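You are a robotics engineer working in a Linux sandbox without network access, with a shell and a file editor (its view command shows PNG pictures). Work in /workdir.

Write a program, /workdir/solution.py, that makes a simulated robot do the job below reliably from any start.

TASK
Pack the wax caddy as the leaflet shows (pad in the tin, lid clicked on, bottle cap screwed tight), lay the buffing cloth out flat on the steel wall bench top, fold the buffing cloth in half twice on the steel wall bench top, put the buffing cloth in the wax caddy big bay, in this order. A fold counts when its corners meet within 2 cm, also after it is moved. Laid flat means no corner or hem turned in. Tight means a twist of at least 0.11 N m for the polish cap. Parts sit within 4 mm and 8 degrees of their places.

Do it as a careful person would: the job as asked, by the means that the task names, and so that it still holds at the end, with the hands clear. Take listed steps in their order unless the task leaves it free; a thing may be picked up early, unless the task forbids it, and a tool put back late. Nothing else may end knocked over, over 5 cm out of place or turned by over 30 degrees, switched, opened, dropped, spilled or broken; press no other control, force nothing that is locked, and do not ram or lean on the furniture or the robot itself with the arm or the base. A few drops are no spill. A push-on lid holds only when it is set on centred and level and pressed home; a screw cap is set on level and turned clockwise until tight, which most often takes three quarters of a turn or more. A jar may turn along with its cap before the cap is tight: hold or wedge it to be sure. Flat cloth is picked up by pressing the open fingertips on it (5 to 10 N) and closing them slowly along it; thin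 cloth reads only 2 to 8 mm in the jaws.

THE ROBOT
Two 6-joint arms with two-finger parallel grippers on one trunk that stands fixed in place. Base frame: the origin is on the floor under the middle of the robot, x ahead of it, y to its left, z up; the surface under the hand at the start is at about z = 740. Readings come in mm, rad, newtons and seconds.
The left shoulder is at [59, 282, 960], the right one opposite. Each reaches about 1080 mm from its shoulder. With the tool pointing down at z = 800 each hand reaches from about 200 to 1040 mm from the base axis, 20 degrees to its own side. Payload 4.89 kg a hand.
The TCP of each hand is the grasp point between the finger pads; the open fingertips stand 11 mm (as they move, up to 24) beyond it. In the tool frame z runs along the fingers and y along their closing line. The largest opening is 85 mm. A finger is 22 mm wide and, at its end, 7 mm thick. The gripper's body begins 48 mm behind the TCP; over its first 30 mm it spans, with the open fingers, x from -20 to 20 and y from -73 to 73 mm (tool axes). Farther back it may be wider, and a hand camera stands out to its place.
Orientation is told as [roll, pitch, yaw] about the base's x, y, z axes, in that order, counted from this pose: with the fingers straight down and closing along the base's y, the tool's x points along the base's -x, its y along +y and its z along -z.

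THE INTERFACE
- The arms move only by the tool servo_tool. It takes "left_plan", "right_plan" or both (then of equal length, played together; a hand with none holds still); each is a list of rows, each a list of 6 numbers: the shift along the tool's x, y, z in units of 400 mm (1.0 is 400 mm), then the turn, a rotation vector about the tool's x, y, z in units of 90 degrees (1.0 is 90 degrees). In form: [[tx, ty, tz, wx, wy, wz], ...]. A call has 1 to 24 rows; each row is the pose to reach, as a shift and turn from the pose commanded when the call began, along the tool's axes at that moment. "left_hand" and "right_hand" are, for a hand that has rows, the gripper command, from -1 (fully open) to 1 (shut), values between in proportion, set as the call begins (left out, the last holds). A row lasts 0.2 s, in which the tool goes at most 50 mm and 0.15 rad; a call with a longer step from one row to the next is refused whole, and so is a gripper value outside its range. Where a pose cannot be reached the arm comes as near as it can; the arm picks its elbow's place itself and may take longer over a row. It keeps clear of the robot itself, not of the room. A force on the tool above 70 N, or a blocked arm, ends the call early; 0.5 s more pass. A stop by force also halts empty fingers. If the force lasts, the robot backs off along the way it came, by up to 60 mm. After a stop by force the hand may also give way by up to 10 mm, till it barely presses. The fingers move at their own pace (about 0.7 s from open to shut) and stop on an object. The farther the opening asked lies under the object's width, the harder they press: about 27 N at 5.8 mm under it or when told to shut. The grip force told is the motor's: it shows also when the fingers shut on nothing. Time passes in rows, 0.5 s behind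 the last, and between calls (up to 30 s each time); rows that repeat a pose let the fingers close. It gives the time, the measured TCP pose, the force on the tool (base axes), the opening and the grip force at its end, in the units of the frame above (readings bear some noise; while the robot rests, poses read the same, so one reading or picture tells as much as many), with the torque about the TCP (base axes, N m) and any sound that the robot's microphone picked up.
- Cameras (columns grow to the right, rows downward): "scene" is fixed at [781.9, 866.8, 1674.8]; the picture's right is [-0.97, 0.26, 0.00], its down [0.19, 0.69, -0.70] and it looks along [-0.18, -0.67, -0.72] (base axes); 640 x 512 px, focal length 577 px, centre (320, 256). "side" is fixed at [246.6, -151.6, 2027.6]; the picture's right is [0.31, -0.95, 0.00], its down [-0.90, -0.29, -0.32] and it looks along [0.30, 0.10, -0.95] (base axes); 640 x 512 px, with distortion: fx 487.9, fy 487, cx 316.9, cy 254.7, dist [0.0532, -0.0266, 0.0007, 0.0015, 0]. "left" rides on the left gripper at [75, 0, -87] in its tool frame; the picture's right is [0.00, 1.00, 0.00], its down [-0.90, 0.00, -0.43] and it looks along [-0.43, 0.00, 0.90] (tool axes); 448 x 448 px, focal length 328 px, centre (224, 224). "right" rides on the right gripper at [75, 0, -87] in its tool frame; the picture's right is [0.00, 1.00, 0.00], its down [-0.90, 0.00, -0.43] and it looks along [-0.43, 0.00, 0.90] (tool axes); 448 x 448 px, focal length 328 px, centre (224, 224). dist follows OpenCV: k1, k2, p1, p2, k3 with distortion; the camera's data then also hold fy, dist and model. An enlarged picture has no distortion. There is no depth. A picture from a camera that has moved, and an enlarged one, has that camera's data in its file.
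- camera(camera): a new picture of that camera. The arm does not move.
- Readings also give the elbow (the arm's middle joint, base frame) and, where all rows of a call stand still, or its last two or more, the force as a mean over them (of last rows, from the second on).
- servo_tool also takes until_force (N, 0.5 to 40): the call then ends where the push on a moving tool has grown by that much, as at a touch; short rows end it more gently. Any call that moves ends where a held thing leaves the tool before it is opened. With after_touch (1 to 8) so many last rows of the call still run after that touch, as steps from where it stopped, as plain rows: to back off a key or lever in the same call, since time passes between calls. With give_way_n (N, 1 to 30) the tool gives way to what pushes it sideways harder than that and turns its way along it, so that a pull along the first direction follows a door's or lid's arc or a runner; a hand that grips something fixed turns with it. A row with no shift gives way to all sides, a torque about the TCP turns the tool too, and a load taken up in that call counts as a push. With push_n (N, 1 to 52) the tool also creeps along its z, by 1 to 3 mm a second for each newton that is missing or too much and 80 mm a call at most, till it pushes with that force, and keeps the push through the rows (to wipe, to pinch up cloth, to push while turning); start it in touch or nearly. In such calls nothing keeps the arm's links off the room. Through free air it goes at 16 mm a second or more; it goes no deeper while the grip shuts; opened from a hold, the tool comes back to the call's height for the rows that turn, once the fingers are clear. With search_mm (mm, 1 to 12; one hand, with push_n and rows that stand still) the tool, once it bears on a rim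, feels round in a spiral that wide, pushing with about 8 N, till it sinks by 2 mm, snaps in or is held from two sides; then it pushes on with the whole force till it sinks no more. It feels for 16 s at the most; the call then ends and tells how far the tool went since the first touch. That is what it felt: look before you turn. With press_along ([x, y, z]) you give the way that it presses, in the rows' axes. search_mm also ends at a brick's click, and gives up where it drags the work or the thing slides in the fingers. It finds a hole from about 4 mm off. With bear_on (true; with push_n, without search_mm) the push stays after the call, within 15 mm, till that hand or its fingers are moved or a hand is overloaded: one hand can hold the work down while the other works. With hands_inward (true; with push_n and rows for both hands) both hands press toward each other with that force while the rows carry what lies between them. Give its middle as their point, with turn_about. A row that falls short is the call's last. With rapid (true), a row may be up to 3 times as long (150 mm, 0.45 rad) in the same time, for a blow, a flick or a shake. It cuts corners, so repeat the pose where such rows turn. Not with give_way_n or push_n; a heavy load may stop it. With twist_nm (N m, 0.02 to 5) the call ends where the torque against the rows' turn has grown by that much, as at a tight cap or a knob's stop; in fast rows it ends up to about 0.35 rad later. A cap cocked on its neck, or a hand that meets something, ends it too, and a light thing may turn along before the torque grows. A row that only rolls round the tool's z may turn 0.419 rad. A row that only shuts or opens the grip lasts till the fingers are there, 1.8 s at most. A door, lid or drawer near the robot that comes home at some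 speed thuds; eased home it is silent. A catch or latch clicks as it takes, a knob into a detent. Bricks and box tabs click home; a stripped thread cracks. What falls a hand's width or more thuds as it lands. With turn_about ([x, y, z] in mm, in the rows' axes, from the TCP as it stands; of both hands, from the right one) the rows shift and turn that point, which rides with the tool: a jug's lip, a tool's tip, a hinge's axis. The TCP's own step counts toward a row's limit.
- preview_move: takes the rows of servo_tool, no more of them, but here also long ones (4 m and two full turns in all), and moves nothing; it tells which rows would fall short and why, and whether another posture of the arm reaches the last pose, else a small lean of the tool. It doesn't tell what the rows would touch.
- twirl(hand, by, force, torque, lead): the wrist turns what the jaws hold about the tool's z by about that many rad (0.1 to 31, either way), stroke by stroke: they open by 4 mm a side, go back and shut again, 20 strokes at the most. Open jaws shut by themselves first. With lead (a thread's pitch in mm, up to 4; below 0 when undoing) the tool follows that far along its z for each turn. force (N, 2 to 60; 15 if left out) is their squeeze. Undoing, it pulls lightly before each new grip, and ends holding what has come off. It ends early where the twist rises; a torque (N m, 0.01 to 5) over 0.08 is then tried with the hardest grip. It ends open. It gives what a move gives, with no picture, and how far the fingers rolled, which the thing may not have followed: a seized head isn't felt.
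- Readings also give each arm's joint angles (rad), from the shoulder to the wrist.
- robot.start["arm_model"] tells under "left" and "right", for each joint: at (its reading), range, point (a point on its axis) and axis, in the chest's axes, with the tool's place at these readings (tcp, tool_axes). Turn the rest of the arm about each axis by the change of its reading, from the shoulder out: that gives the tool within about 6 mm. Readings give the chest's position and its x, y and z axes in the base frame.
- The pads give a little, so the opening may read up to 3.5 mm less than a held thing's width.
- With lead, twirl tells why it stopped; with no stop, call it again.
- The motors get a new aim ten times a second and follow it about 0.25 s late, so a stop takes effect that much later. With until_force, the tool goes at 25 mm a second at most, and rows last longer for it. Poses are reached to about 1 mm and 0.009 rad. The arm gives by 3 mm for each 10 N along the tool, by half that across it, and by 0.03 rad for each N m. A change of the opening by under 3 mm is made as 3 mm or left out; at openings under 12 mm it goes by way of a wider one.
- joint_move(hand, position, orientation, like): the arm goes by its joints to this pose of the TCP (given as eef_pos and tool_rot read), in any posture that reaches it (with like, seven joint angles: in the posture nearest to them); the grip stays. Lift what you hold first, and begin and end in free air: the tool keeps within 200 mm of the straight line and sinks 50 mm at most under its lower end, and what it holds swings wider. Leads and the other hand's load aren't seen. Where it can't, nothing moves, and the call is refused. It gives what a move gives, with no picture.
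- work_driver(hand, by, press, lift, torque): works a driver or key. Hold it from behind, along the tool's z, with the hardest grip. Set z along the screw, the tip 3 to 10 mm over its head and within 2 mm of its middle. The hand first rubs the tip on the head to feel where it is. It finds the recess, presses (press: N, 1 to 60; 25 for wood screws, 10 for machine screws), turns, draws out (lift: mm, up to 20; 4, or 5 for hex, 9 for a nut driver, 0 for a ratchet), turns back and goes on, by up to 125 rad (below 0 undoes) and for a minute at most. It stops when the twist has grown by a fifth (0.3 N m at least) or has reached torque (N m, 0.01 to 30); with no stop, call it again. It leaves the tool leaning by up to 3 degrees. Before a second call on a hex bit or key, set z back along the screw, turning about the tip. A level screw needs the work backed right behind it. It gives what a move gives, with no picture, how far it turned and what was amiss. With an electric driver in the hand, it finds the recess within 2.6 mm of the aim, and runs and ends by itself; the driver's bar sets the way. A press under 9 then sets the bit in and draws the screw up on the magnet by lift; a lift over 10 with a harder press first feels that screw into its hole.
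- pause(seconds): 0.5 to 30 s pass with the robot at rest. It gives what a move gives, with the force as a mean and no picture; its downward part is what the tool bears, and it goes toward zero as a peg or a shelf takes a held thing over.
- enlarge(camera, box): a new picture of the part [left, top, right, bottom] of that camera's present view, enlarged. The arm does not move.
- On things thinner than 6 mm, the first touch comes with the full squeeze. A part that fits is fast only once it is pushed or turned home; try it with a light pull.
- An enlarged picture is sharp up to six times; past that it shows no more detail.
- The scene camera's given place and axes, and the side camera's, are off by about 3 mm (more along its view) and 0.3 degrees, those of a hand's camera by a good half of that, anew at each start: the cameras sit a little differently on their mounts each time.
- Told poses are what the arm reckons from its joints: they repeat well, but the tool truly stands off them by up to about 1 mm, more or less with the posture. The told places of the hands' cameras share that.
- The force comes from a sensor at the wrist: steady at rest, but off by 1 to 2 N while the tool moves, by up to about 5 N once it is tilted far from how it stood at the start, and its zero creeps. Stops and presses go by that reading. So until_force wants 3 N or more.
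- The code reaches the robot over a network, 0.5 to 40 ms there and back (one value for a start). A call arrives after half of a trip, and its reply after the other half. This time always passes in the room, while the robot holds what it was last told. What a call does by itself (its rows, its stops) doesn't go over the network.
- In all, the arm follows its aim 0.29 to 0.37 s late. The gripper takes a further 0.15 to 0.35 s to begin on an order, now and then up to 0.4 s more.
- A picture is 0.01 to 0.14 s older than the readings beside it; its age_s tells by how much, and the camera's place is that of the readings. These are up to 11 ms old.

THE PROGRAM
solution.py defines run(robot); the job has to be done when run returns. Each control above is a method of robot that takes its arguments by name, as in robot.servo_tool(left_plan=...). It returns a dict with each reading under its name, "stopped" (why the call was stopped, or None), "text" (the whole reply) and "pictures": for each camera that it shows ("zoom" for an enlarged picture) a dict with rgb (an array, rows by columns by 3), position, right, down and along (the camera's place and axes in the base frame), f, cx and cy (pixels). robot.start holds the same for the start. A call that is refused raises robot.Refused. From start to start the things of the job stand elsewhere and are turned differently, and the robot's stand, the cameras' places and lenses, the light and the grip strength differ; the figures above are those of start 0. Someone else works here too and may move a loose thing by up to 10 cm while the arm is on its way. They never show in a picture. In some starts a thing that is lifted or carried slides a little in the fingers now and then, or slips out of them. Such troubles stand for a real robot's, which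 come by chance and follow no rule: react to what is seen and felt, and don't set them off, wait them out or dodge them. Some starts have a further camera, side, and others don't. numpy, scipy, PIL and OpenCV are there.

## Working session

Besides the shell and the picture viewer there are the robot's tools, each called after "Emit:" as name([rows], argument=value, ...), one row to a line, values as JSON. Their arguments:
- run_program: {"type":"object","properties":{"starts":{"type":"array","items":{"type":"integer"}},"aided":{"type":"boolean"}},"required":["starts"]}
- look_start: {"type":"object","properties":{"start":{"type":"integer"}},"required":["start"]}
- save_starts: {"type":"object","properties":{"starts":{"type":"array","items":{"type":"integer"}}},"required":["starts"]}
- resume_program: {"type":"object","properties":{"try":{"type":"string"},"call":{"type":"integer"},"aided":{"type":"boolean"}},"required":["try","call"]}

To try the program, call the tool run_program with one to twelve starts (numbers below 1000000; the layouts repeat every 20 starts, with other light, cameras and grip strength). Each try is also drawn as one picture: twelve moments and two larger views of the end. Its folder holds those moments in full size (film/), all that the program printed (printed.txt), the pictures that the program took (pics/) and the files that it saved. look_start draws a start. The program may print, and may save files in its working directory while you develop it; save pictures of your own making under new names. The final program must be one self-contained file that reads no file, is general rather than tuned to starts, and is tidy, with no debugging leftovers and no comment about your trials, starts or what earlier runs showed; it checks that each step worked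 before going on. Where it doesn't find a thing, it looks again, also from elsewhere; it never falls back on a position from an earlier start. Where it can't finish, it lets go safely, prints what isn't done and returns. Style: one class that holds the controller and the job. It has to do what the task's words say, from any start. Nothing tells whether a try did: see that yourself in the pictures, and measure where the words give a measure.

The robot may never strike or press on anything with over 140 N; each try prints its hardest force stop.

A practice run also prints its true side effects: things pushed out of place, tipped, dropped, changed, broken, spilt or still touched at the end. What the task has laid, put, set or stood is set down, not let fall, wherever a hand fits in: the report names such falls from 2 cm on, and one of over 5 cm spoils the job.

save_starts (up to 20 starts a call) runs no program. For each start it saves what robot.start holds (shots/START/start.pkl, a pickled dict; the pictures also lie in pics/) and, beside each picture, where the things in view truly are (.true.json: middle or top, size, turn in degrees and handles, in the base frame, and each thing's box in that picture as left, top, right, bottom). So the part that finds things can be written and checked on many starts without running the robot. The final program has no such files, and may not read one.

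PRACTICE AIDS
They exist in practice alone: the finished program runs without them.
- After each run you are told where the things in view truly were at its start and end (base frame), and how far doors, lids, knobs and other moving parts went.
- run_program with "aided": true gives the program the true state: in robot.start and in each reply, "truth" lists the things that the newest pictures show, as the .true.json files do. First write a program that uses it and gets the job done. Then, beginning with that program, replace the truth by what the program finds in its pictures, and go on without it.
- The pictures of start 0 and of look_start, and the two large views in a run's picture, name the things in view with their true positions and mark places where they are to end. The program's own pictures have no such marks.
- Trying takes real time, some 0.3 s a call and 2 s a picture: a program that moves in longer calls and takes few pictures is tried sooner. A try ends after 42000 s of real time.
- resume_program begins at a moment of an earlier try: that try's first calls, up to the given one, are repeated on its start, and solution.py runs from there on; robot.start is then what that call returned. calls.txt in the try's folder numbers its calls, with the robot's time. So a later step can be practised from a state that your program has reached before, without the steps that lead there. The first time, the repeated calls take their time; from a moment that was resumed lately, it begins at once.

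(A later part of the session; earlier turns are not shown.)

```bash
cd /workdir; cat src/40_pack.py src/50_outline.py
```

```text
    # ------------------------------------------------------------ handling parts

    def obstacles(self, skip=None):
        """Upright cylinders (x, y, radius, top) round what stands on the bench."""
        found = [[*xy, PARTS[name].width / 2, TABLE + PARTS[name].height]
                 for name, xy in self.loose.items() if name != skip]
        found += [[*self.caddy[part.well], part.width / 2, part.seat + part.height]
                  for part in map(PARTS.get, self.packed)]
        found += [[*xy, 8, TABLE + 35] for xy in self.cloth[::8] if skip != "cloth"]
        found += [[*(self.caddy["bay"] + (x, y)), 8, 770]
                  for x in range(-105, 186, 29) for y in range(-105, 106, 21) if abs(x) > 104 or abs(y) > 104]
        back = self.turned(self.unit(self.leaflet[1] - self.leaflet[0]), -QUARTER)
        found += [[*(foot + back * depth), 8, TABLE + 20 + depth * 2.75]
                  for foot in np.linspace(*self.leaflet, 30) for depth in range(0, 100, 12)]
        return np.array(found)

    def gaps(self, pose, opening, obstacles, load=None):
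        """The level and the upright gaps between the parts of an upright hand and the obstacles."""
        hand = [[0, 0, 42, 48], [-80, 0, 28, 62], [42, 0, 22, 62], [0, 0, 65, 150]]
        for side in (-1, 1):
            hand += [[0, side * (opening / 2 + 2), 11, -24], [0, side * (opening / 2 + 13), 14, 12],
                     [0, side * (40 + opening / 6), 20, 35]]
        if load:
            hand.append([0, 0, PARTS[load].width / 2, -self.grip_height(load, 0)])
        hand = np.array(hand, float)
        apart = np.linalg.norm(pose[:2] + self.turned(hand[:, None, :2], pose[5]) - obstacles[:, :2], axis=2)
        return apart - hand[:, 2:3] - obstacles[:, 2], pose[2] + hand[:, 3:] - obstacles[:, 3]

    def free_pose(self, hand, pose_at, opening, skip, wish):
        """Of the poses that pose_at gives for each yaw, one that is clear, in reach and near the wished yaw."""
        obstacles = self.obstacles(skip)

        def merit(pose):
            return (min(25, np.maximum(*self.gaps(pose, opening, obstacles)).min()) - 3 * abs(pose[5] - wish)
                    - max(0, self.stretch(hand, pose) - REACH - 30)
                    - 100 * max(0, abs(pose[5] - self.heading(hand, pose)) - 2.6))
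        return max((pose_at(yaw) for yaw in np.radians(np.arange(-135, 136, 15))), key=merit)

    def holds(self, hand, name):
        return abs(self.opening(hand) - PARTS[name].width + 2) < 4.5

    def grip_height(self, name, foot):
        return foot + PARTS[name].bite + self.tip(PARTS[name].width)

    def pick(self, hand, name):
        """Takes a part from where it was last seen; False if it is not there or not held."""
        part = PARTS[name]
        top, opening = TABLE + part.height, part.width + 16
        wish = -QUARTER if hand == "right" else self.heading(hand, self.loose[name])
        view = self.free_pose(hand, lambda yaw: self.overhead(self.loose[name], top, yaw), opening, name, wish)
        self.travel(hand, view, opening)
        xy = self.centre(hand, name, self.loose[name], top)
        if xy is None:
            return False
        self.loose[name] = xy
        height = self.grip_height(name, TABLE)
        grasp = self.free_pose(hand, lambda yaw: self.at(xy, height, yaw), opening, name, view[5])
        self.move(hand, self.at(xy, view[2], grasp[5]), self.at(xy, top + 15 + self.tip(opening), grasp[5]), hold=1)
        z = top - CIRCLES[name][2]
        if self.fit_circle(self.picture(hand, [*xy, z], 52), name, xy, z) is None:
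            return False
        self.move(hand, grasp, step=5, until_force=5)
        if self.pose(hand)[2] > grasp[2] + 5:
            return False
        self.stand({hand: 0})
        self.say("gripped " + name + self.in_hand(hand, name), [hand])  # dev
        if self.holds(hand, name):
            self.move(hand, self.raised(hand, grasp[2] + 14), step=10)
        else:
            self.stand({hand: opening})
        return self.holds(hand, name)

    def carry(self, hand, name, goal):
        """Brings the held part to the goal, no higher than what is in the way asks; False if it is lost."""
        corners = [self.pose(hand), *self.detour(hand, goal, 0)]
        path = np.array([row for start, end in zip(corners, corners[1:])
                         for row in [start, *self.between({hand: start}, {hand: end}, 30, 0.3)[hand][:-1]]] + [goal])
        obstacles = self.obstacles(name)
        needed = []
        for pose in path:
            level, upright = self.gaps(self.at(pose, 0, pose[5]), PARTS[name].width, obstacles, name)
            needed.append(np.max(18 - upright[level < 18], initial=self.grip_height(name, TABLE + 14)))
        needed[-1] = max(needed[-1], goal[2])
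        rows = np.arange(len(path))
        path[:, 2] = (np.array(needed) - 20 * np.maximum(0, np.abs(rows - rows[:, None]) - 1)).max(1)
        reply = self.move(hand, *path, goal, step=40, turn=0.32, hold=1, rapid=True, slips=0)
        self.say("carried %s top %d" % (name, path[:, 2].max()), [hand])  # dev
        self.loose[name] = self.pose(hand)[:2]
        return self.holds(hand, name) and not reply["stopped"]

    def lower(self, hand, pose):
        """Sinks gently toward the pose till the held part bears; tells how far above the pose that is."""
        self.move(hand, pose - [0, 0, 3, 0, 0, 0], step=2.5, until_force=4)
        self.say("lowered gap %.1f" % (self.pose(hand)[2] - pose[2]), [hand])  # dev
        return self.pose(hand)[2] - pose[2]

    def let_go(self, hand, name, margin=6):
        """Takes the load off the held part, opens a little and rises."""
        load = self.force(hand)[2]
        if load > 6:
            self.move(hand, self.pose(hand) + [0, 0, 0.3 * (load - 3), 0, 0, 0])
        self.stand({hand: PARTS[name].width + margin})
        self.move(hand, self.pose(hand) + [0, 0, PARTS[name].height - PARTS[name].bite + 12, 0, 0, 0], step=15)

    def free_spot(self, name):
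        """A clear place on the bench that both hands reach."""
        obstacles = self.obstacles(name)

        def merit(xy):
            gap = (np.linalg.norm(obstacles[:, :2] - xy, axis=1) - obstacles[:, 2]).min()
            return (min(gap, 115) - 0.05 * np.linalg.norm(xy - self.loose[name]) - max(0, 340 - xy[0])
                    - sum(max(0, self.stretch(hand, xy) - REACH + 110) for hand in HANDS))
        return max(self.caddy["bay"] + self.grid((-270, 215), (60, 520), 15).reshape(-1, 2), key=merit)

    def set_down(self, hand, name):
        """Stands the held part on a clear place of the bench."""
        spot = self.free_spot(name)
        rest = self.free_pose(hand, lambda yaw: self.at(spot, self.grip_height(name, TABLE), yaw),
                              PARTS[name].width + 10, name, self.pose(hand)[5])
        if self.carry(hand, name, rest + [0, 0, 16, 0, 0, 0]):
            self.lower(hand, rest)
            self.let_go(hand, name, 10)
        elif self.holds(hand, name):
            raise Unfinished(f"the hand was stopped while it carried the {name}")
        else:
            self.look_again(hand, name)

    def uncover(self, xy):
        """Draws the cloth a little away from a point."""
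        middle = self.cloth.mean(0)
        away = self.unit(middle - xy)
        yaw = self.wrap(self.bearing(away), np.pi)
        self.park("right")
        if self.pinch({"left": (middle + 15 * away, yaw)}, [20]):
            self.move("left", self.raised("left", 785), self.at(middle + 80 * away, 785, yaw), step=15)
            self.stand({"left": 45})
        self.move("left", self.raised("left", 880))

    def fetch(self, name):
        """Ends with the part in the right hand; the left one brings it nearer if need be."""
        pulls = 0
        for _ in range(10):
            if name not in self.loose:
                self.survey([name])
            xy = self.loose.get(name, self.cloth.mean(0) - 100)
            covered = np.linalg.norm(self.cloth - xy, axis=1).min() < PARTS[name].width / 2 + 2
            if pulls < 2 and (covered or name not in self.loose):
                self.log("uncover", name, xy)  # dev
                self.uncover(xy)
                self.loose.pop(name, None)
                pulls += 1
            if name not in self.loose:
                continue
            hand = "right" if self.stretch("right", xy) < REACH else "left"
            self.park(OTHER[hand])
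            if not self.pick(hand, name):
                self.look_again(hand, name)
            elif hand == "left":
                self.set_down(hand, name)
            else:
                return
        raise Unfinished(f"the {name} could not be found or picked up")

    # ------------------------------------------------------------------- packing

    def sag(self, name):
        """How far the held part has slid down (or up) in the fingers, felt on the floor of the bay."""
        floor = self.at(self.caddy["bay"], self.grip_height(name, 744), self.pose("right")[5])
        if not self.carry("right", name, floor + [0, 0, 18, 0, 0, 0]):
            return 0.0
        sag = self.lower("right", floor)
        self.move("right", self.pose("right") + [0, 0, 25, 0, 0, 0], step=15)
        return sag

    def insert(self, name):
        """Puts the part that the right hand holds into its seat and keeps hold of it."""
        part = PARTS[name]
        below = {"pad": "tin", "lid": "filled tin", "cap": "bottle"}.get(name, part.well)
        depth = part.mouth - part.seat
        sag = self.sag(name) if name in ("lid", "cap") else 0
        seated = {"lid": 3, "cap": 1}.get(name, max(9, depth - 3.5))
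        for _ in range(2):
            if not (self.holds("right", name)
                    and self.carry("right", name, self.overhead(self.caddy[part.well], part.mouth, -QUARTER))):
                return False
            xy = self.centre("right", below, self.caddy[part.well], part.mouth)
            if xy is None:
                return False
            self.shift_caddy(xy - self.caddy[part.well])
            seat = self.at(xy, self.grip_height(name, part.seat) + sag, part.yaw)
            view = self.pose("right")
            self.move("right", self.at(view, view[2], part.yaw), self.at(xy, view[2], part.yaw),
                      seat + [0, 0, depth + 14, 0, 0, 0], step=30, turn=0.3, hold=1, rapid=True)
            gap = self.lower("right", seat)
            if gap < seated or not self.holds("right", name):
                return self.holds("right", name)
            self.play({"right": [self.pose("right")] * 2}, push_n=10, search_mm=4)
            self.say("searched gap %.1f" % (self.pose("right")[2] - seat[2]), ["right"])  # dev
            if self.pose("right")[2] - seat[2] < min(max(gap - depth + 5, 3), seated):
                return self.holds("right", name)
            if name == "cap":
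                self.move("right", self.pose("right") + [0, 0, 1, 0, 0, 0.2])
            self.move("right", self.raised("right", seat[2] + depth + 20), step=8)
        return False

    def sits(self, name):
        """Tells whether the part is seen in its place."""
        part = PARTS[name]
        top = part.seat + part.height
        self.fly({"right": [self.raised("right", 880), self.at(self.caddy[part.well] - (0, 65), 880, self.pose("right")[5]),
                            self.overhead(self.caddy[part.well], top, -QUARTER)]})
        xy = self.centre("right", name, self.caddy[part.well], top)
        return xy is not None and np.linalg.norm(xy - self.caddy[part.well]) < 7

    def pack(self, name):
        for _ in range(4):
            self.fetch(name)
            if not self.insert(name):
                if self.holds("right", name):
                    self.set_down("right", name)
                    self.survey([name])
                else:
                    self.look_again("right", name)
                continue
            if name == "cap":
                self.screw(self.pose("right")[5] - self.heading("right", self.pose("right")) + 2.6, 7)
            self.let_go("right", name)
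            if self.sits(name):
                self.packed.append(name)
                del self.loose[name]
                return
            self.look_again("right", name)
        raise Unfinished(f"the {name} would not go into its place")

    def touch_top(self, name, top, yaw):
        """Rests the shut fingertips of the right hand on the top of a packed part."""
        xy, view = self.caddy[PARTS[name].well], self.pose("right")
        self.fly({"right": [self.at(view, max(view[2], top + 45), yaw), self.at(xy, top + 45, yaw)]}, {"right": 0})
        self.move("right", self.at(xy, top + 33, yaw))
        self.move("right", self.at(xy, top + 20, yaw), step=2.5, until_force=4)

    def press_lid(self):
        """Presses the lid till it clicks; a lid that takes the hardest push and lies low is home too."""
        self.touch_top("lid", 800, PARTS["lid"].yaw)
        for push in (30, 48):
            clicked = "heard: snap" in self.stand({"right": 0}, rows=6, push_n=push)["text"]
            self.say("pressed lid", ["right"])  # dev
            if clicked:
                break
        low = self.pose("right")[2] < 824
        self.move("right", self.raised("right", 860), step=10)
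        if not (clicked or low):
            raise Unfinished("the lid did not click on")

    def screw(self, by, push):
        """Turns the pressing right hand clockwise, easing off what pushes it sideways; gives the twist."""
        ease = np.clip(0.15 * self.force("right")[:2], -1.5, 1.5)
        self.move("right", self.pose("right") + [*ease, 0, 0, 0, -by], push_n=push)
        self.log("screwed %.2f" % self.pose("right")[5], self.state["right_wrist_torque"][2], self.force("right"))  # dev
        return self.state["right_wrist_torque"][2]

    def tighten_cap(self):
        """Turns the started cap with the fingertips, whose push keeps the bottle from turning along."""
        for _ in range(3):
            self.touch_top("cap", 841, self.heading("right", self.caddy["middle well"]) + 2.7)
            self.stand({"right": 0}, rows=3, push_n=48)
            twists = [0.0]
            while len(twists) < 14 and sum(twists[-2:]) < 0.36:
                twists.append(self.screw(0.41, 48))
            self.move("right", self.raised("right", 890), step=10)
            if sum(twists[-2:]) >= 0.36:
                return
        raise Unfinished("the cap did not come tight")

    def pack_caddy(self):
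        self.survey(PARTS)
        if not self.calibrate():
            self.survey([])
            self.calibrate()
        for name in PARTS:
            self.pack(name)
            if name == "lid":
                self.press_lid()
            if name == "cap":
                self.tighten_cap()

    # ----------------------------------------------------------- seeing the cloth

    def trace(self, views, middle, half):
        """The cloth's outline, anticlockwise in steps of 1 mm, and its height, from the shift between views."""
        points = self.grid(middle - half, middle + half, 1.0)
        tints = np.array([self.tint(cv2.GaussianBlur(self.sample(pic, points, TABLE + 1), (0, 0), 0.8), "purple")
                          for pic in views])
        merged = self.mean_seen(tints)
        cells = self.outline(merged > 0.5).astype(float)
        if len(cells) < 200:
            raise Unfinished("the cloth was lost from view")
        if cv2.contourArea(cells.astype(np.float32), True) < 0:
            cells = cells[::-1]
        cells = ndimage.gaussian_filter1d(cells, 1.2, axis=0, mode="wrap")
        run = np.cumsum(np.linalg.norm(cells - np.roll(cells, 1, 0), axis=1))
        cells = np.stack([np.interp(np.arange(run[-1]), run, column, period=run[-1]) for column in cells.T], -1)
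        outward = self.turned(np.roll(cells, -3, 0) - np.roll(cells, 3, 0), -QUARTER)
        outward /= np.linalg.norm(outward, axis=1, keepdims=True) + 1e-6
        cells += 0.5 * outward
        shifts, slants = [], []
        for pic, tint in zip(views, tints):
            mask = np.zeros(merged.shape, np.uint8)
            cv2.fillPoly(mask, [self.outline(np.where(np.isnan(tint), merged, tint) > 0.5)[:, ::-1].copy()], 1)
            depth = cv2.distanceTransform(mask, cv2.DIST_L2, 5) - cv2.distanceTransform(1 - mask, cv2.DIST_L2, 5)
            shifts.append(ndimage.map_coordinates(cv2.GaussianBlur(depth, (0, 0), 1), cells.T, order=1))
            slants.append(((points[0, 0] + cells - pic["position"][:2]) * outward).sum(1) / (pic["position"][2] - TABLE))
        slants = np.array(slants) - np.mean(slants, 0)
        heights = (np.array(shifts) * slants).sum(0) / ((slants ** 2).sum(0) + 1e-6)
        return points[0, 0] + cells, heights - np.clip(np.percentile(heights, 15), -3, 2)

    def corners(self, heights):
        """The points of the outline; doubt is small where it is square, sharp and low, as a free corner is."""
        border, count = self.cloth, len(self.cloth)
        ahead, behind = np.roll(border, -14, 0) - border, border - np.roll(border, 14, 0)
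        bend = self.wrap(self.bearing(ahead.T) - self.bearing(behind.T))
        found = []
        for index in np.nonzero((bend == ndimage.maximum_filter1d(bend, 41, mode="wrap")) & (bend > 0.5))[0]:
            legs = [border[(index + side * np.arange(5, 26)) % count] for side in (1, -1)]
            ways = [self.unit(leg[11:].mean(0) - leg[:10].mean(0)) for leg in legs]
            crooked = max(np.std(leg @ self.turned(way, QUARTER)) for leg, way in zip(legs, ways))
            angle = self.wrap(self.bearing(ways[1]) - self.bearing(ways[0]) - QUARTER)
            inward = self.turned(ways[0], (angle + QUARTER) / 2)
            doubt = abs(angle) / 0.35 + crooked / 1.5 + self.bulk(heights, index)
            found.append(Corner(border[index] - 1.5 * inward, ways, inward, index, doubt))
        return found

    @staticmethod
    def bulk(heights, index):
        """A measure of how high the outline stands round one of its points."""
        near, far = (np.clip(heights.take(index + np.arange(-span, span + 1), mode="wrap"), 0, 20).mean()
                     for span in (12, 40))
        return near / 3 + far / 8

    def share(self):
        """How much of the cloth's area its outline holds."""
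        return cv2.contourArea(self.cloth.astype(np.float32)) / CLOTH ** 2

    def skew(self):
        """By how much the sides of the outline are turned from the base's axes."""
        return self.wrap(np.radians(cv2.minAreaRect(self.cloth.astype(np.float32))[2]), QUARTER)

    def squared(self):
        """The outline turned square to the base, and the indices of its four outermost points."""
        square = self.turned(self.cloth, -self.skew())
        return square, (square @ DIAGONALS.T).argmax(0)

    def tips(self, heights):
        """The outline's four tips; a corner that is turned in makes a blunt one."""
        square, _ = self.squared()
        for way in DIAGONALS:
            depth = (square @ way).max() - square @ way
            local, place = ((part * np.sign(way)).max(0) * np.sign(way) for part in (square[depth < 90], square))
            short = max(local @ way, place @ way - 8) - (square @ way).max()
            yield Tip(self.turned(place, self.skew()), np.ptp(square[depth < 10] @ self.turned(way, QUARTER)) > 34,
                      short + 1.5 * heights[depth < 5].mean())

    def lies_flat(self, tips):
        """Tells whether the outline is the whole square, with four sharp corners and no dent in a hem."""
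        square, indices = self.squared()
        ends = square[indices].astype(np.float32)
        dent = max(cv2.pointPolygonTest(ends, tuple(xy), True) for xy in square[::4])
        side = np.linalg.norm(ends - np.roll(ends, 1, 0), axis=1).min()
        if self.share() > 0.8: self.log("flat? side %.0f dent %.0f" % (side, dent), ["%.0f%s" % (t.flaw, "B" * int(t.blunt)) for t in tips])  # dev
        return not any(tip.blunt for tip in tips) and self.share() > 0.965 and side > CLOTH - 17 and dent < 9

    def look_from(self, hand, pose):
        """Clears the other hand away and takes this one, opened, to a viewing pose."""
        self.park(OTHER[hand])
        self.fly({hand: self.detour(hand, pose, 900)}, {hand: 85})

    def spot_cloth(self, hand, around, half):
        """Looks down on where the cloth should be, or searches the bench; gives the picture and its middle."""
        for _ in range(4):
            self.look_from(hand, self.vantage(hand, around, 520))
            pic = self.picture(hand, [*around, TABLE], half)
            found = self.find_heap([pic])
            if not found:
                self.survey([])
            middle = (self.cloth.min(0) + self.cloth.max(0)) / 2
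            if found and np.abs(self.cloth - around).max() < half - 15:
                return pic, middle
            around, half = middle, 310
        raise Unfinished("the cloth could not be seen as a whole")

    def view_cloth(self, around):
        """Traces the cloth from above and from four sides; gives the heights along its outline."""
        pic, middle = self.spot_cloth("left", around, 310)
        views = [pic]
        for offset in ((-190, 0), (0, -190), (190, 0), (0, 190)):
            self.fly({"left": [self.vantage("left", middle, 410, offset)]})
            views.append(self.picture("left", [*middle, TABLE], 250))
        self.cloth, heights = self.trace(views, middle, 270)
        return heights

    def gauge(self, hand, around, half):
        """Measures the flat or folded cloth: the middles of its left, near, right and far side, and its size.

        The two views are half a turn apart, so that the camera's own error cancels."""
        middles, sizes = [], []
        for yaw in (QUARTER, -QUARTER):
            self.look_from(hand, self.eye(around, 200 + 1.5 * half, yaw=yaw))
            self.note(self.robot.pause(seconds=0.5))
            pic = self.picture(hand, [*around, TABLE], half)
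            if not self.find_heap([pic]):
                return None, np.zeros(2)
            self.cloth = self.trace([pic], around, half)[0]
            square, tips = self.squared()
            halves = (square[tips] + square[np.roll(tips, -1)]) / 2
            middles.append(self.cloth[np.linalg.norm(square - halves[:, None], axis=2).argmin(1)])
            sizes.append(np.ptp(square, axis=0))
        self.gauged(middles, sizes)  # dev
        return np.mean(middles, 0), np.mean(sizes, 0)

    def outermost(self, pic, around, way):
        """The corner of the lying cloth that is near around and points this way, or None."""
        points = self.grid(around - 35, around + 35, 0.7)
        purple = cv2.blur(np.nan_to_num(self.tint(self.sample(pic, points, TABLE + 2), "purple")), (3, 3)) > 0.5
        if purple.mean() < 0.02:
            return None
        corner = points[purple][(points[purple] @ way).argmax()]
        return corner if np.abs(corner - around).max() < 32 else None
```

```bash
cd /workdir; cat src/60_cloth.py
```

```text
    # --------------------------------------------------------- handling the cloth

    def leaning(self, xy, z, yaw, forward=(0, 0), lean=0.0):
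        """The pose with the shut fingertips at xy and z and the hand leaning forward over them."""
        turn = Rotation.from_rotvec([-lean * forward[1], lean * forward[0], 0]) * Rotation.from_euler("z", yaw)
        roll, pitch, about = turn.as_euler("xyz")
        return np.array([*([*xy, z] + turn.apply([0, 0, self.tip(0)])), roll, pitch, yaw + self.wrap(about - yaw)])

    def spatula(self, xy, z, yaw, forward, opening):
        """The leaning pose in which the lower of the open fingertips is at xy and z."""
        pose = self.leaning(xy, z, yaw, forward, SLANT)
        _, closing, fingers = self.axes(pose).T
        pose[:3] += np.sign(closing[2]) * closing * opening / 2 + (self.tip(0) - self.tip(opening)) * fingers
        return pose

    def abreast(self, way, width, **options):
        """Moves both hands, so far apart, through steps of (middle, z, turn of their line, yaws to it, lean)."""
        return self.follow(
            {hand: [self.leaning(middle + self.turned([0, SIDE[hand] * width / 2], turn), z, turn + yaws[index], *lean)
                    for middle, z, turn, yaws, *lean in way] for index, hand in enumerate(HANDS)}, **options)

    @staticmethod
    def elbow_room(turn):
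        """How near the hands may come to each other when their line is turned so far from the y axis."""
        return 132 + 70 * np.sin(turn) ** 2

    def awkward(self, hand, xy, yaw):
        """By how much (mm) a hand on the bench there would overreach or crowd what stands near."""
        gap = np.maximum(*self.gaps(self.leaning(xy, TABLE, yaw), 40, self.obstacles("cloth"))).min()
        return (3 * max(0, self.stretch(hand, xy) - REACH - 40) + max(0, 230 - xy[0]) + 3 * max(0, 5 - gap)
                + 200 * max(0, abs(yaw - self.heading(hand, xy)) - 2.8))

    def touch(self, spots, opening, push):
        """Presses the open fingertips on the cloth at {hand: (xy, yaw)}; False if a hand does not get there."""
        grips = dict.fromkeys(spots, opening)
        hover = {hand: self.at(xy, 830, yaw) for hand, (xy, yaw) in spots.items()}
        self.fly({hand: self.detour(hand, pose, 900) for hand, pose in hover.items()}, grips)
        if any(np.linalg.norm((self.pose(hand) - pose)[:3]) > 8 for hand, pose in hover.items()):
            self.say("blocked")  # dev
            return False
        self.follow({hand: [self.at(xy, TABLE + 4 + self.tip(opening), yaw)] for hand, (xy, yaw) in spots.items()},
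                    step=25)
        self.stand(grips, rows=3, push_n=push)
        return True

    def lift_off(self, hands):
        self.follow({hand: [self.raised(hand, 830)] for hand in hands}, step=25)

    def holds_cloth(self, *hands):
        return all(1.3 < self.opening(hand) < 20 for hand in hands)

    def pinch(self, spots, trials, slack=None, thickest=20, opening=PINCH):
        """Pinches the cloth up at the spots, the hands first pushing it together by slack, and tries the hold by
        lifting it to these heights; False, with the hands clear, if one of them has nothing or too much."""
        self.log("spots", {h: (xy.round(), round(float(np.degrees(y)))) for h, (xy, y) in spots.items()})  # dev
        if not self.touch(spots, opening, 7):
            return False
        if slack is not None:
            self.follow({hand: [self.pose(hand) - [*(SIDE[hand] * slack / 2), 0, 0, 0, 0]] for hand in HANDS},
                        step=6, push_n=7)
        self.stand(dict.fromkeys(spots, 0), rows=2, push_n=7)
        self.say("shut", spots)  # dev
        pressing = {hand: self.pose(hand) for hand in spots}
        for height in trials:
            self.follow({hand: [pose + [0, 0, height, 0, 0, 0]] for hand, pose in pressing.items()}, step=20, hold=2)
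            self.say("trial", spots)  # dev
            if not self.holds_cloth(*spots) or max(map(self.opening, spots)) > thickest:
                self.follow({hand: [pose + [0, 0, 3, 0, 0, 0]] for hand, pose in pressing.items()}, step=20)
                self.unpinch(spots, opening)
                return False
        return True

    def unpinch(self, hands, opening=PINCH):
        """Opens the pressing fingertips, which smooths out what they gathered, and lifts them off."""
        self.stand(dict.fromkeys(hands, opening + 6), rows=3, push_n=5)
        self.lift_off(hands)

    # ---------------------------------------------------------------- laying flat

    def trail(self, hand, body):
        """Hangs the cloth from one hand and lays it down by drawing it over the bench; body: where it lay."""
        start = self.pose(hand)

        def plan(forward):
            yaw = start[5] + self.wrap(self.bearing(-forward) - self.bearing(body))
            ends = self.work - 260 * forward, self.work + 230 * forward
            return 20 * abs(yaw - start[5]) + sum(self.awkward(hand, xy, yaw) for xy in ends), yaw, forward, *ends
        _, yaw, forward, first, last = min(map(plan, DIAGONALS), key=lambda option: option[0])
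        self.move(hand, self.raised(hand, 860), *self.detour(hand, self.at(first, 1174, yaw), 1174), step=40, hold=3)
        self.move(hand, *(self.leaning(first + run * forward, TABLE + z, yaw)
                          for run, z in ((140, 375), (268, 300), (365, 195), (420, 120))), step=148, rapid=True)
        self.move(hand, self.leaning(last, TABLE + 35, yaw), self.leaning(last - 20 * forward, TABLE + 3, yaw), step=20)
        self.say("trailed %s" % forward, [hand])  # dev
        self.unpinch([hand])

    def hoist(self, corner, inset, thickest):
        """Shakes the cloth out by one corner; False if that is not caught."""
        holds = [(corner.xy + self.turned([inset, 12 * sense], self.bearing(leg)), self.bearing(leg) + half)
                 for sense, leg in zip((1, -1), corner.legs) for half in (QUARTER, -QUARTER)]
        hand, xy, yaw = min(((hand, xy, self.wrap(yaw)) for hand in HANDS for xy, yaw in holds),
                            key=lambda hold: self.stretch(*hold[:2]) + 10 * self.awkward(*hold) + 10 * abs(hold[2]))
        self.park(OTHER[hand])
        if not self.pinch({hand: (xy, yaw)}, (25, 60), thickest=thickest):
            return False
        self.trail(hand, corner.inward)
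        return True

    def holds_along(self, corners, heights, sense, inset):
        """The holds from which the other hand is reached anticlockwise (sense 1) or clockwise (-1)."""
        holds = []
        for corner in corners:
            onward = corner.legs[sense < 0]
            holds.append(Hold(corner.xy + self.turned([inset, 12 * sense], self.bearing(onward)), onward, corner.doubt, True))
        for index in range(0, len(self.cloth), 12):
            behind, ahead = self.cloth.take([index - 20 * sense, index + 20 * sense], 0, mode="wrap")
            onward = self.unit(ahead - behind)
            doubt = 3 + self.bulk(heights, index) + (40 - np.linalg.norm(ahead - behind)) / 2
            holds.append(Hold((ahead + behind) / 2 + self.turned(12 * onward, sense * QUARTER), onward, doubt, False))
        border = self.cloth.astype(np.float32)
        return [hold._replace(doubt=hold.doubt + sum(
            max(0, 4 - cv2.pointPolygonTest(border, tuple(hold.xy + finger * hold.onward), True)) / 3 for finger in (-21, 21)))
            for hold in holds]

    @staticmethod
    def repeats(xy, tried):
        """What speaks against a spot near those that were tried in vain."""
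        return 1.5 * sum(np.linalg.norm(xy - other) < 30 for other in tried)

    def pairing(self, left, right, tried):
        """How poor two holds are as the ends of one hem, and the hands' spots there."""
        across = left.xy - right.xy
        turn, width = self.wrap(self.bearing(across) - QUARTER), np.linalg.norm(across)
        whole = left.at_corner and right.at_corner
        sure = max(left.doubt, right.doubt) < 2.5
        cost = (3 * max(0, abs(turn) - 1.3) + max(0, self.elbow_room(turn) + 22 - width) / 4
                + 3.5 * (width > CLOTH - 45) + (0 if whole else abs(width - 225) / 70))
        spots = {}
        for hand, hold in zip(HANDS, (left, right)):
            twist = self.wrap(self.bearing(hold.onward) + SIDE[hand] * QUARTER - turn)
            spots[hand] = hold.xy, turn + twist
            cost += hold.doubt + (0.8 if sure else 2.2) * abs(twist) + self.repeats(hold.xy, tried)
        return cost, spots

    def best_hem(self, corners, heights, inset, tried):
        """The cost and the spots of the best hold for two hands, and the side (x) on which the cloth lies of them."""
        holds = {sense: self.holds_along(corners, heights, sense, inset) for sense in (1, -1)}
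        pairs = [(*self.pairing(left, right, tried), side) for side in (1, -1)
                 for left in holds[side] for right in holds[-side] if left.at_corner or right.at_corner]
        pairs = [(cost + sum(self.awkward(hand, *spot) for hand, spot in spots.items()) / 8, spots, side)
                 for cost, spots, side in sorted(pairs, key=lambda pair: pair[0])[:200]]
        return min(pairs, key=lambda pair: pair[0] + 1.2 * (pair[2] > 0))

    def take_hem(self, spots, thickest):
        """Pinches the cloth at both spots, lifts it and draws it taut; gives the width, or None if it is lost."""
        across = spots["left"][0] - spots["right"][0]
        turn = self.wrap(self.bearing(across) - QUARTER)
        slack = min(PINCH, np.linalg.norm(across) - self.elbow_room(turn))
        if not self.pinch(spots, (25, 70), slack * self.unit(across) if slack > 5 else None, thickest):
            return None
        left, right = (self.pose(hand) for hand in HANDS)
        middle, twists = (left + right)[:2] / 2, np.array([left[5], right[5]]) - turn
        way = [(middle + (self.work - middle) * done, z, turn * (1 - done), twists * (1 - done))
               for done, z in ((0, 1036), (0.33, 1066), (0.67, 1066), (1, 1066))]
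        self.abreast(way, max(self.elbow_room(turn), 0.95 * np.linalg.norm((left - right)[:2])), step=40)
        self.say("lifted")  # dev
        if self.holds_cloth(*HANDS) and self.pose("left")[2] > 1050:
            self.abreast(way[-1:], 380, step=5, until_force=3)
            width = np.linalg.norm((self.pose("left") - self.pose("right"))[:2]) - 8
            self.say("taut %.0f" % (width + 8))  # dev
            if self.holds_cloth(*HANDS):
                return width
        hand = "left" if self.holds_cloth("left") else "right"
        self.stand({OTHER[hand]: 40})
        self.park(OTHER[hand])
        self.trail(hand, self.work - self.pose(hand)[:2])
        return None

    def spread(self, width, side, style):
        """Lays the hanging cloth down so that it trails behind the held hem on this side (x).

        A brisk pull makes the lower hem land trailing, a swing before it makes it land flatter, and drawn up over
        the bench's edge it is unrolled from below."""
        def way(*steps):
            return [(self.work + (side * x, 0), TABLE + z, 0, (0, 0)) for x, z in steps]
        if style == "edge":
            edge = self.work[0] - self.caddy["bay"][0] + EDGE
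            steps = (-70, 300), (50, 295), (50, 160), (-30, 175), (-130, 220), (-200, 200), (-330, 45)
            self.abreast(way(*((edge + x, z) for x, z in steps)), width, step=30)
        else:
            tall = 0.78 if width > 260 else 1
            steps = {"pull": ((195, 312), (53, 280), (-67, 195), (-132, 115), (-162, 70)),
                     "swing": ((-135, 335), (10, 335), (155, 335), (12, 305), (-98, 208), (-160, 90))}[style]
            first, *rest = way(*((x, z * tall) for x, z in steps))
            self.abreast([first], width, step=35, hold=3)
            self.abreast(rest, width, step=149, rapid=True)
        self.say("drawn")  # dev
        self.abreast(way((-200, 26)), width, step=20)
        self.abreast(way((-192, 1)), width - 16, step=10)
        self.stand(dict.fromkeys(HANDS, 40), rows=3, push_n=5)
        self.follow({hand: [self.pose(hand) + [0, SIDE[hand] * 28, 0, 0, 0, 0]] for hand in HANDS}, step=6, push_n=5)
        self.lift_off(HANDS)

    def haul(self, side, far=80):
        """Draws the cloth along by its two corners on this side (x), which pulls out its wrinkles."""
        ways = {hand: np.array([side, SIDE[hand]]) for hand in HANDS}
        spots = {hand: (self.cloth[(self.cloth @ way).argmax()] - 20 * way, 0.0) for hand, way in ways.items()}
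        room = min(far, min(185 - side * (xy[0] - self.work[0]) for xy, _ in spots.values()))
        apart = np.clip((CLOTH - 36 - np.linalg.norm(spots["left"][0] - spots["right"][0])) / 2, 3, 15)
        if room > 20 and self.touch(spots, 10, 5):
            self.follow({hand: [self.pose(hand) + [side * room, apart * SIDE[hand], 0, 0, 0, 0]] for hand in HANDS},
                        step=12, push_n=5)
            self.lift_off(HANDS)

    def hem_ways(self, corner):
        """The ways along the side hem toward this corner, and from that hem inward."""
        end, side = np.sign(self.turned(corner - self.cloth.mean(0), -self.skew()))
        return self.turned([[end, 0], [0, -side]], self.skew())

    def sound_hem(self, corner):
        """A point of the side hem that leads to this corner where that hem is not turned in, or None."""
        along, inward = self.hem_ways(corner)
        points = [self.cloth[np.linalg.norm(self.cloth - corner + back * along, axis=1).argmin()] for back in (140, 262)]
        return next((xy for xy in points if (xy - corner) @ inward < 10), None)

    def uncurl(self, corner, hem):
        """Opens a creased corner: one hand lifts the hem beside it, and the other slips a finger under that hem and
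        draws its nearly shut jaws along it and over the corner. False if the cloth had to be moved, or was missed."""
        near, far = sorted((corner[0], hem[0]))
        shift = max(0, 325 - near) - max(0, far + 45 - self.leaflet[:, 0].min())
        if abs(shift) > 8:
            self.haul(np.sign(shift), abs(shift) + 15)
            return False
        along, inward = self.hem_ways(corner)
        end, side, turn = np.sign(along[0]), -np.sign(inward[1]), self.skew()
        hand, holder = HANDS if side > 0 else HANDS[::-1]
        yaw, length = turn + side * QUARTER, (corner - hem) @ along
        self.park(hand)
        if not self.pinch({holder: (hem + 13 * inward, yaw)}, [20]):
            return False
        pressing, held = self.pose(holder) - [0, 0, 17, 0, 0, 0], hem + 12 * inward - 12 * along
        self.move(holder, self.leaning(held, TABLE + 55, yaw, inward, 0.75), step=15)
        self.fly({hand: self.detour(hand, self.at(hem + 30 * along - 150 * inward, 900, turn), 900)}, {hand: 70})
        for run, depth, z, roll, opening, lift in (
                (6, -40, 50, 0.6, 70, 55), (6, -12, 12, 0.6, 70, 55), (6, 24, 12, 0.6, 70, 55),
                (36, 24, 9, 0.2, 44, 50), (52, 25, 8, 0, 12, 32), (66, 26, 8, 0, 5, 20), (88, 26, 8, 0, 5, 14),
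                (length - 46, 26, 8, 0, 5, 14), (length - 46, 26, 8, 0, 0, 14), (length + 5, 26, 8, 0, 6, 14)):
            xy = hem + run * along + depth * inward
            poses = {hand: self.spatula(xy, TABLE + z, turn + roll * end * side, -inward, opening),
                     holder: self.leaning(held, TABLE + lift, yaw, inward, 0.75 * min(1, lift / 40))}
            self.follow({name: [pose] for name, pose in poses.items()}, step=20 if depth < 0 else 8,
                        grips={hand: opening})
            self.short(poses); self.say("strip %d" % run)  # dev
            if self.PEEK and run > 30 and opening in (44, 5, 6): self.peek("s%d" % run, hand)  # dev
        self.move(hand, self.raised(hand, 900))
        self.park(hand)
        self.move(holder, pressing, step=10)
        self.unpinch([holder])
        return True

    def shake_out(self, heights, tried):
        """Lifts the cloth by its best holds and lays it down anew. Gives the side (x) on which it trails if a whole
        hem was held, 0 after any other hold, and None, with the spots added to tried, if nothing was caught."""
        corners = self.corners(heights)
        if not corners:
            return None
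        inset, thickest = (30, 35, 26)[len(tried) // 2 % 3], 20 if tried else TWO_PLIES[1]
        cost, spots, side = self.best_hem(corners, heights, inset, tried)
        corner = min(corners, key=lambda corner: corner.doubt + self.repeats(corner.xy, tried))
        self.log("pair %.1f" % cost, side)  # dev
        if cost > 13 or self.rounds == 1 or (cost > 5 and corner.doubt < 1.5 and not self.hung):
            self.log("HOIST", corner.xy, round(corner.doubt, 1))  # dev
            tried += [corner.xy] * 2
            caught = self.hoist(corner, inset, thickest)
            self.hung |= caught and corner.doubt < 1.5
            return 0 if caught else None
        self.log("SPREAD")  # dev
        tried += [xy for xy, _ in spots.values()]
        width = self.take_hem(spots, thickest)
        if width is None:
            return None
        whole = 180 < width < 235
        styles = ("pull", "swing", "edge" if side < 0 else "swing")
        if self.SWING: styles = ("swing", "edge" if side < 0 else "swing", "pull")  # dev
        style = styles[self.lays % 3 * whole] if whole else "pull"
        self.log("FLING " + style)  # dev
        self.spread(width, side, style)
        self.lays += whole
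        return side * whole

    def flatten(self):
        """Works the cloth till it is seen to lie flat: shakes it out, hauls it smooth and opens creased corners."""
        around, tried, hauls, uncurls = self.cloth.mean(0), [], [], 4
        while self.rounds < ROUNDS:
            self.rounds += 1
            heights = self.view_cloth(around)
            around, tips = self.cloth.mean(0), list(self.tips(heights))
            self.viewed(self.corners(heights))  # dev
            flat, worst = self.lies_flat(tips), max(tips, key=lambda tip: tip.flaw)
            hem = self.sound_hem(worst.xy) if self.share() > 0.82 and worst.flaw > 14 and uncurls else None
            if flat and (worst.flaw < 22 or hem is None):
                return
            if self.share() > 0.72 and (len(hauls) == 2 or hauls and not flat and worst.flaw < 25):
                self.log("HAUL")  # dev
                self.haul(hauls.pop())
            elif hem is not None:
                self.log("UNCURL", worst.xy, hem)  # dev
                hauls = [np.sign(worst.xy[0] - around[0])] if self.uncurl(worst.xy, hem) else []
                uncurls -= 1
            else:
                side, hauls = self.shake_out(heights, tried), []
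                if side is not None:
                    around, tried, uncurls = self.work, [], 4
                if side:
                    hauls = [-side, side]
        raise Unfinished("the cloth could not be laid flat")
```

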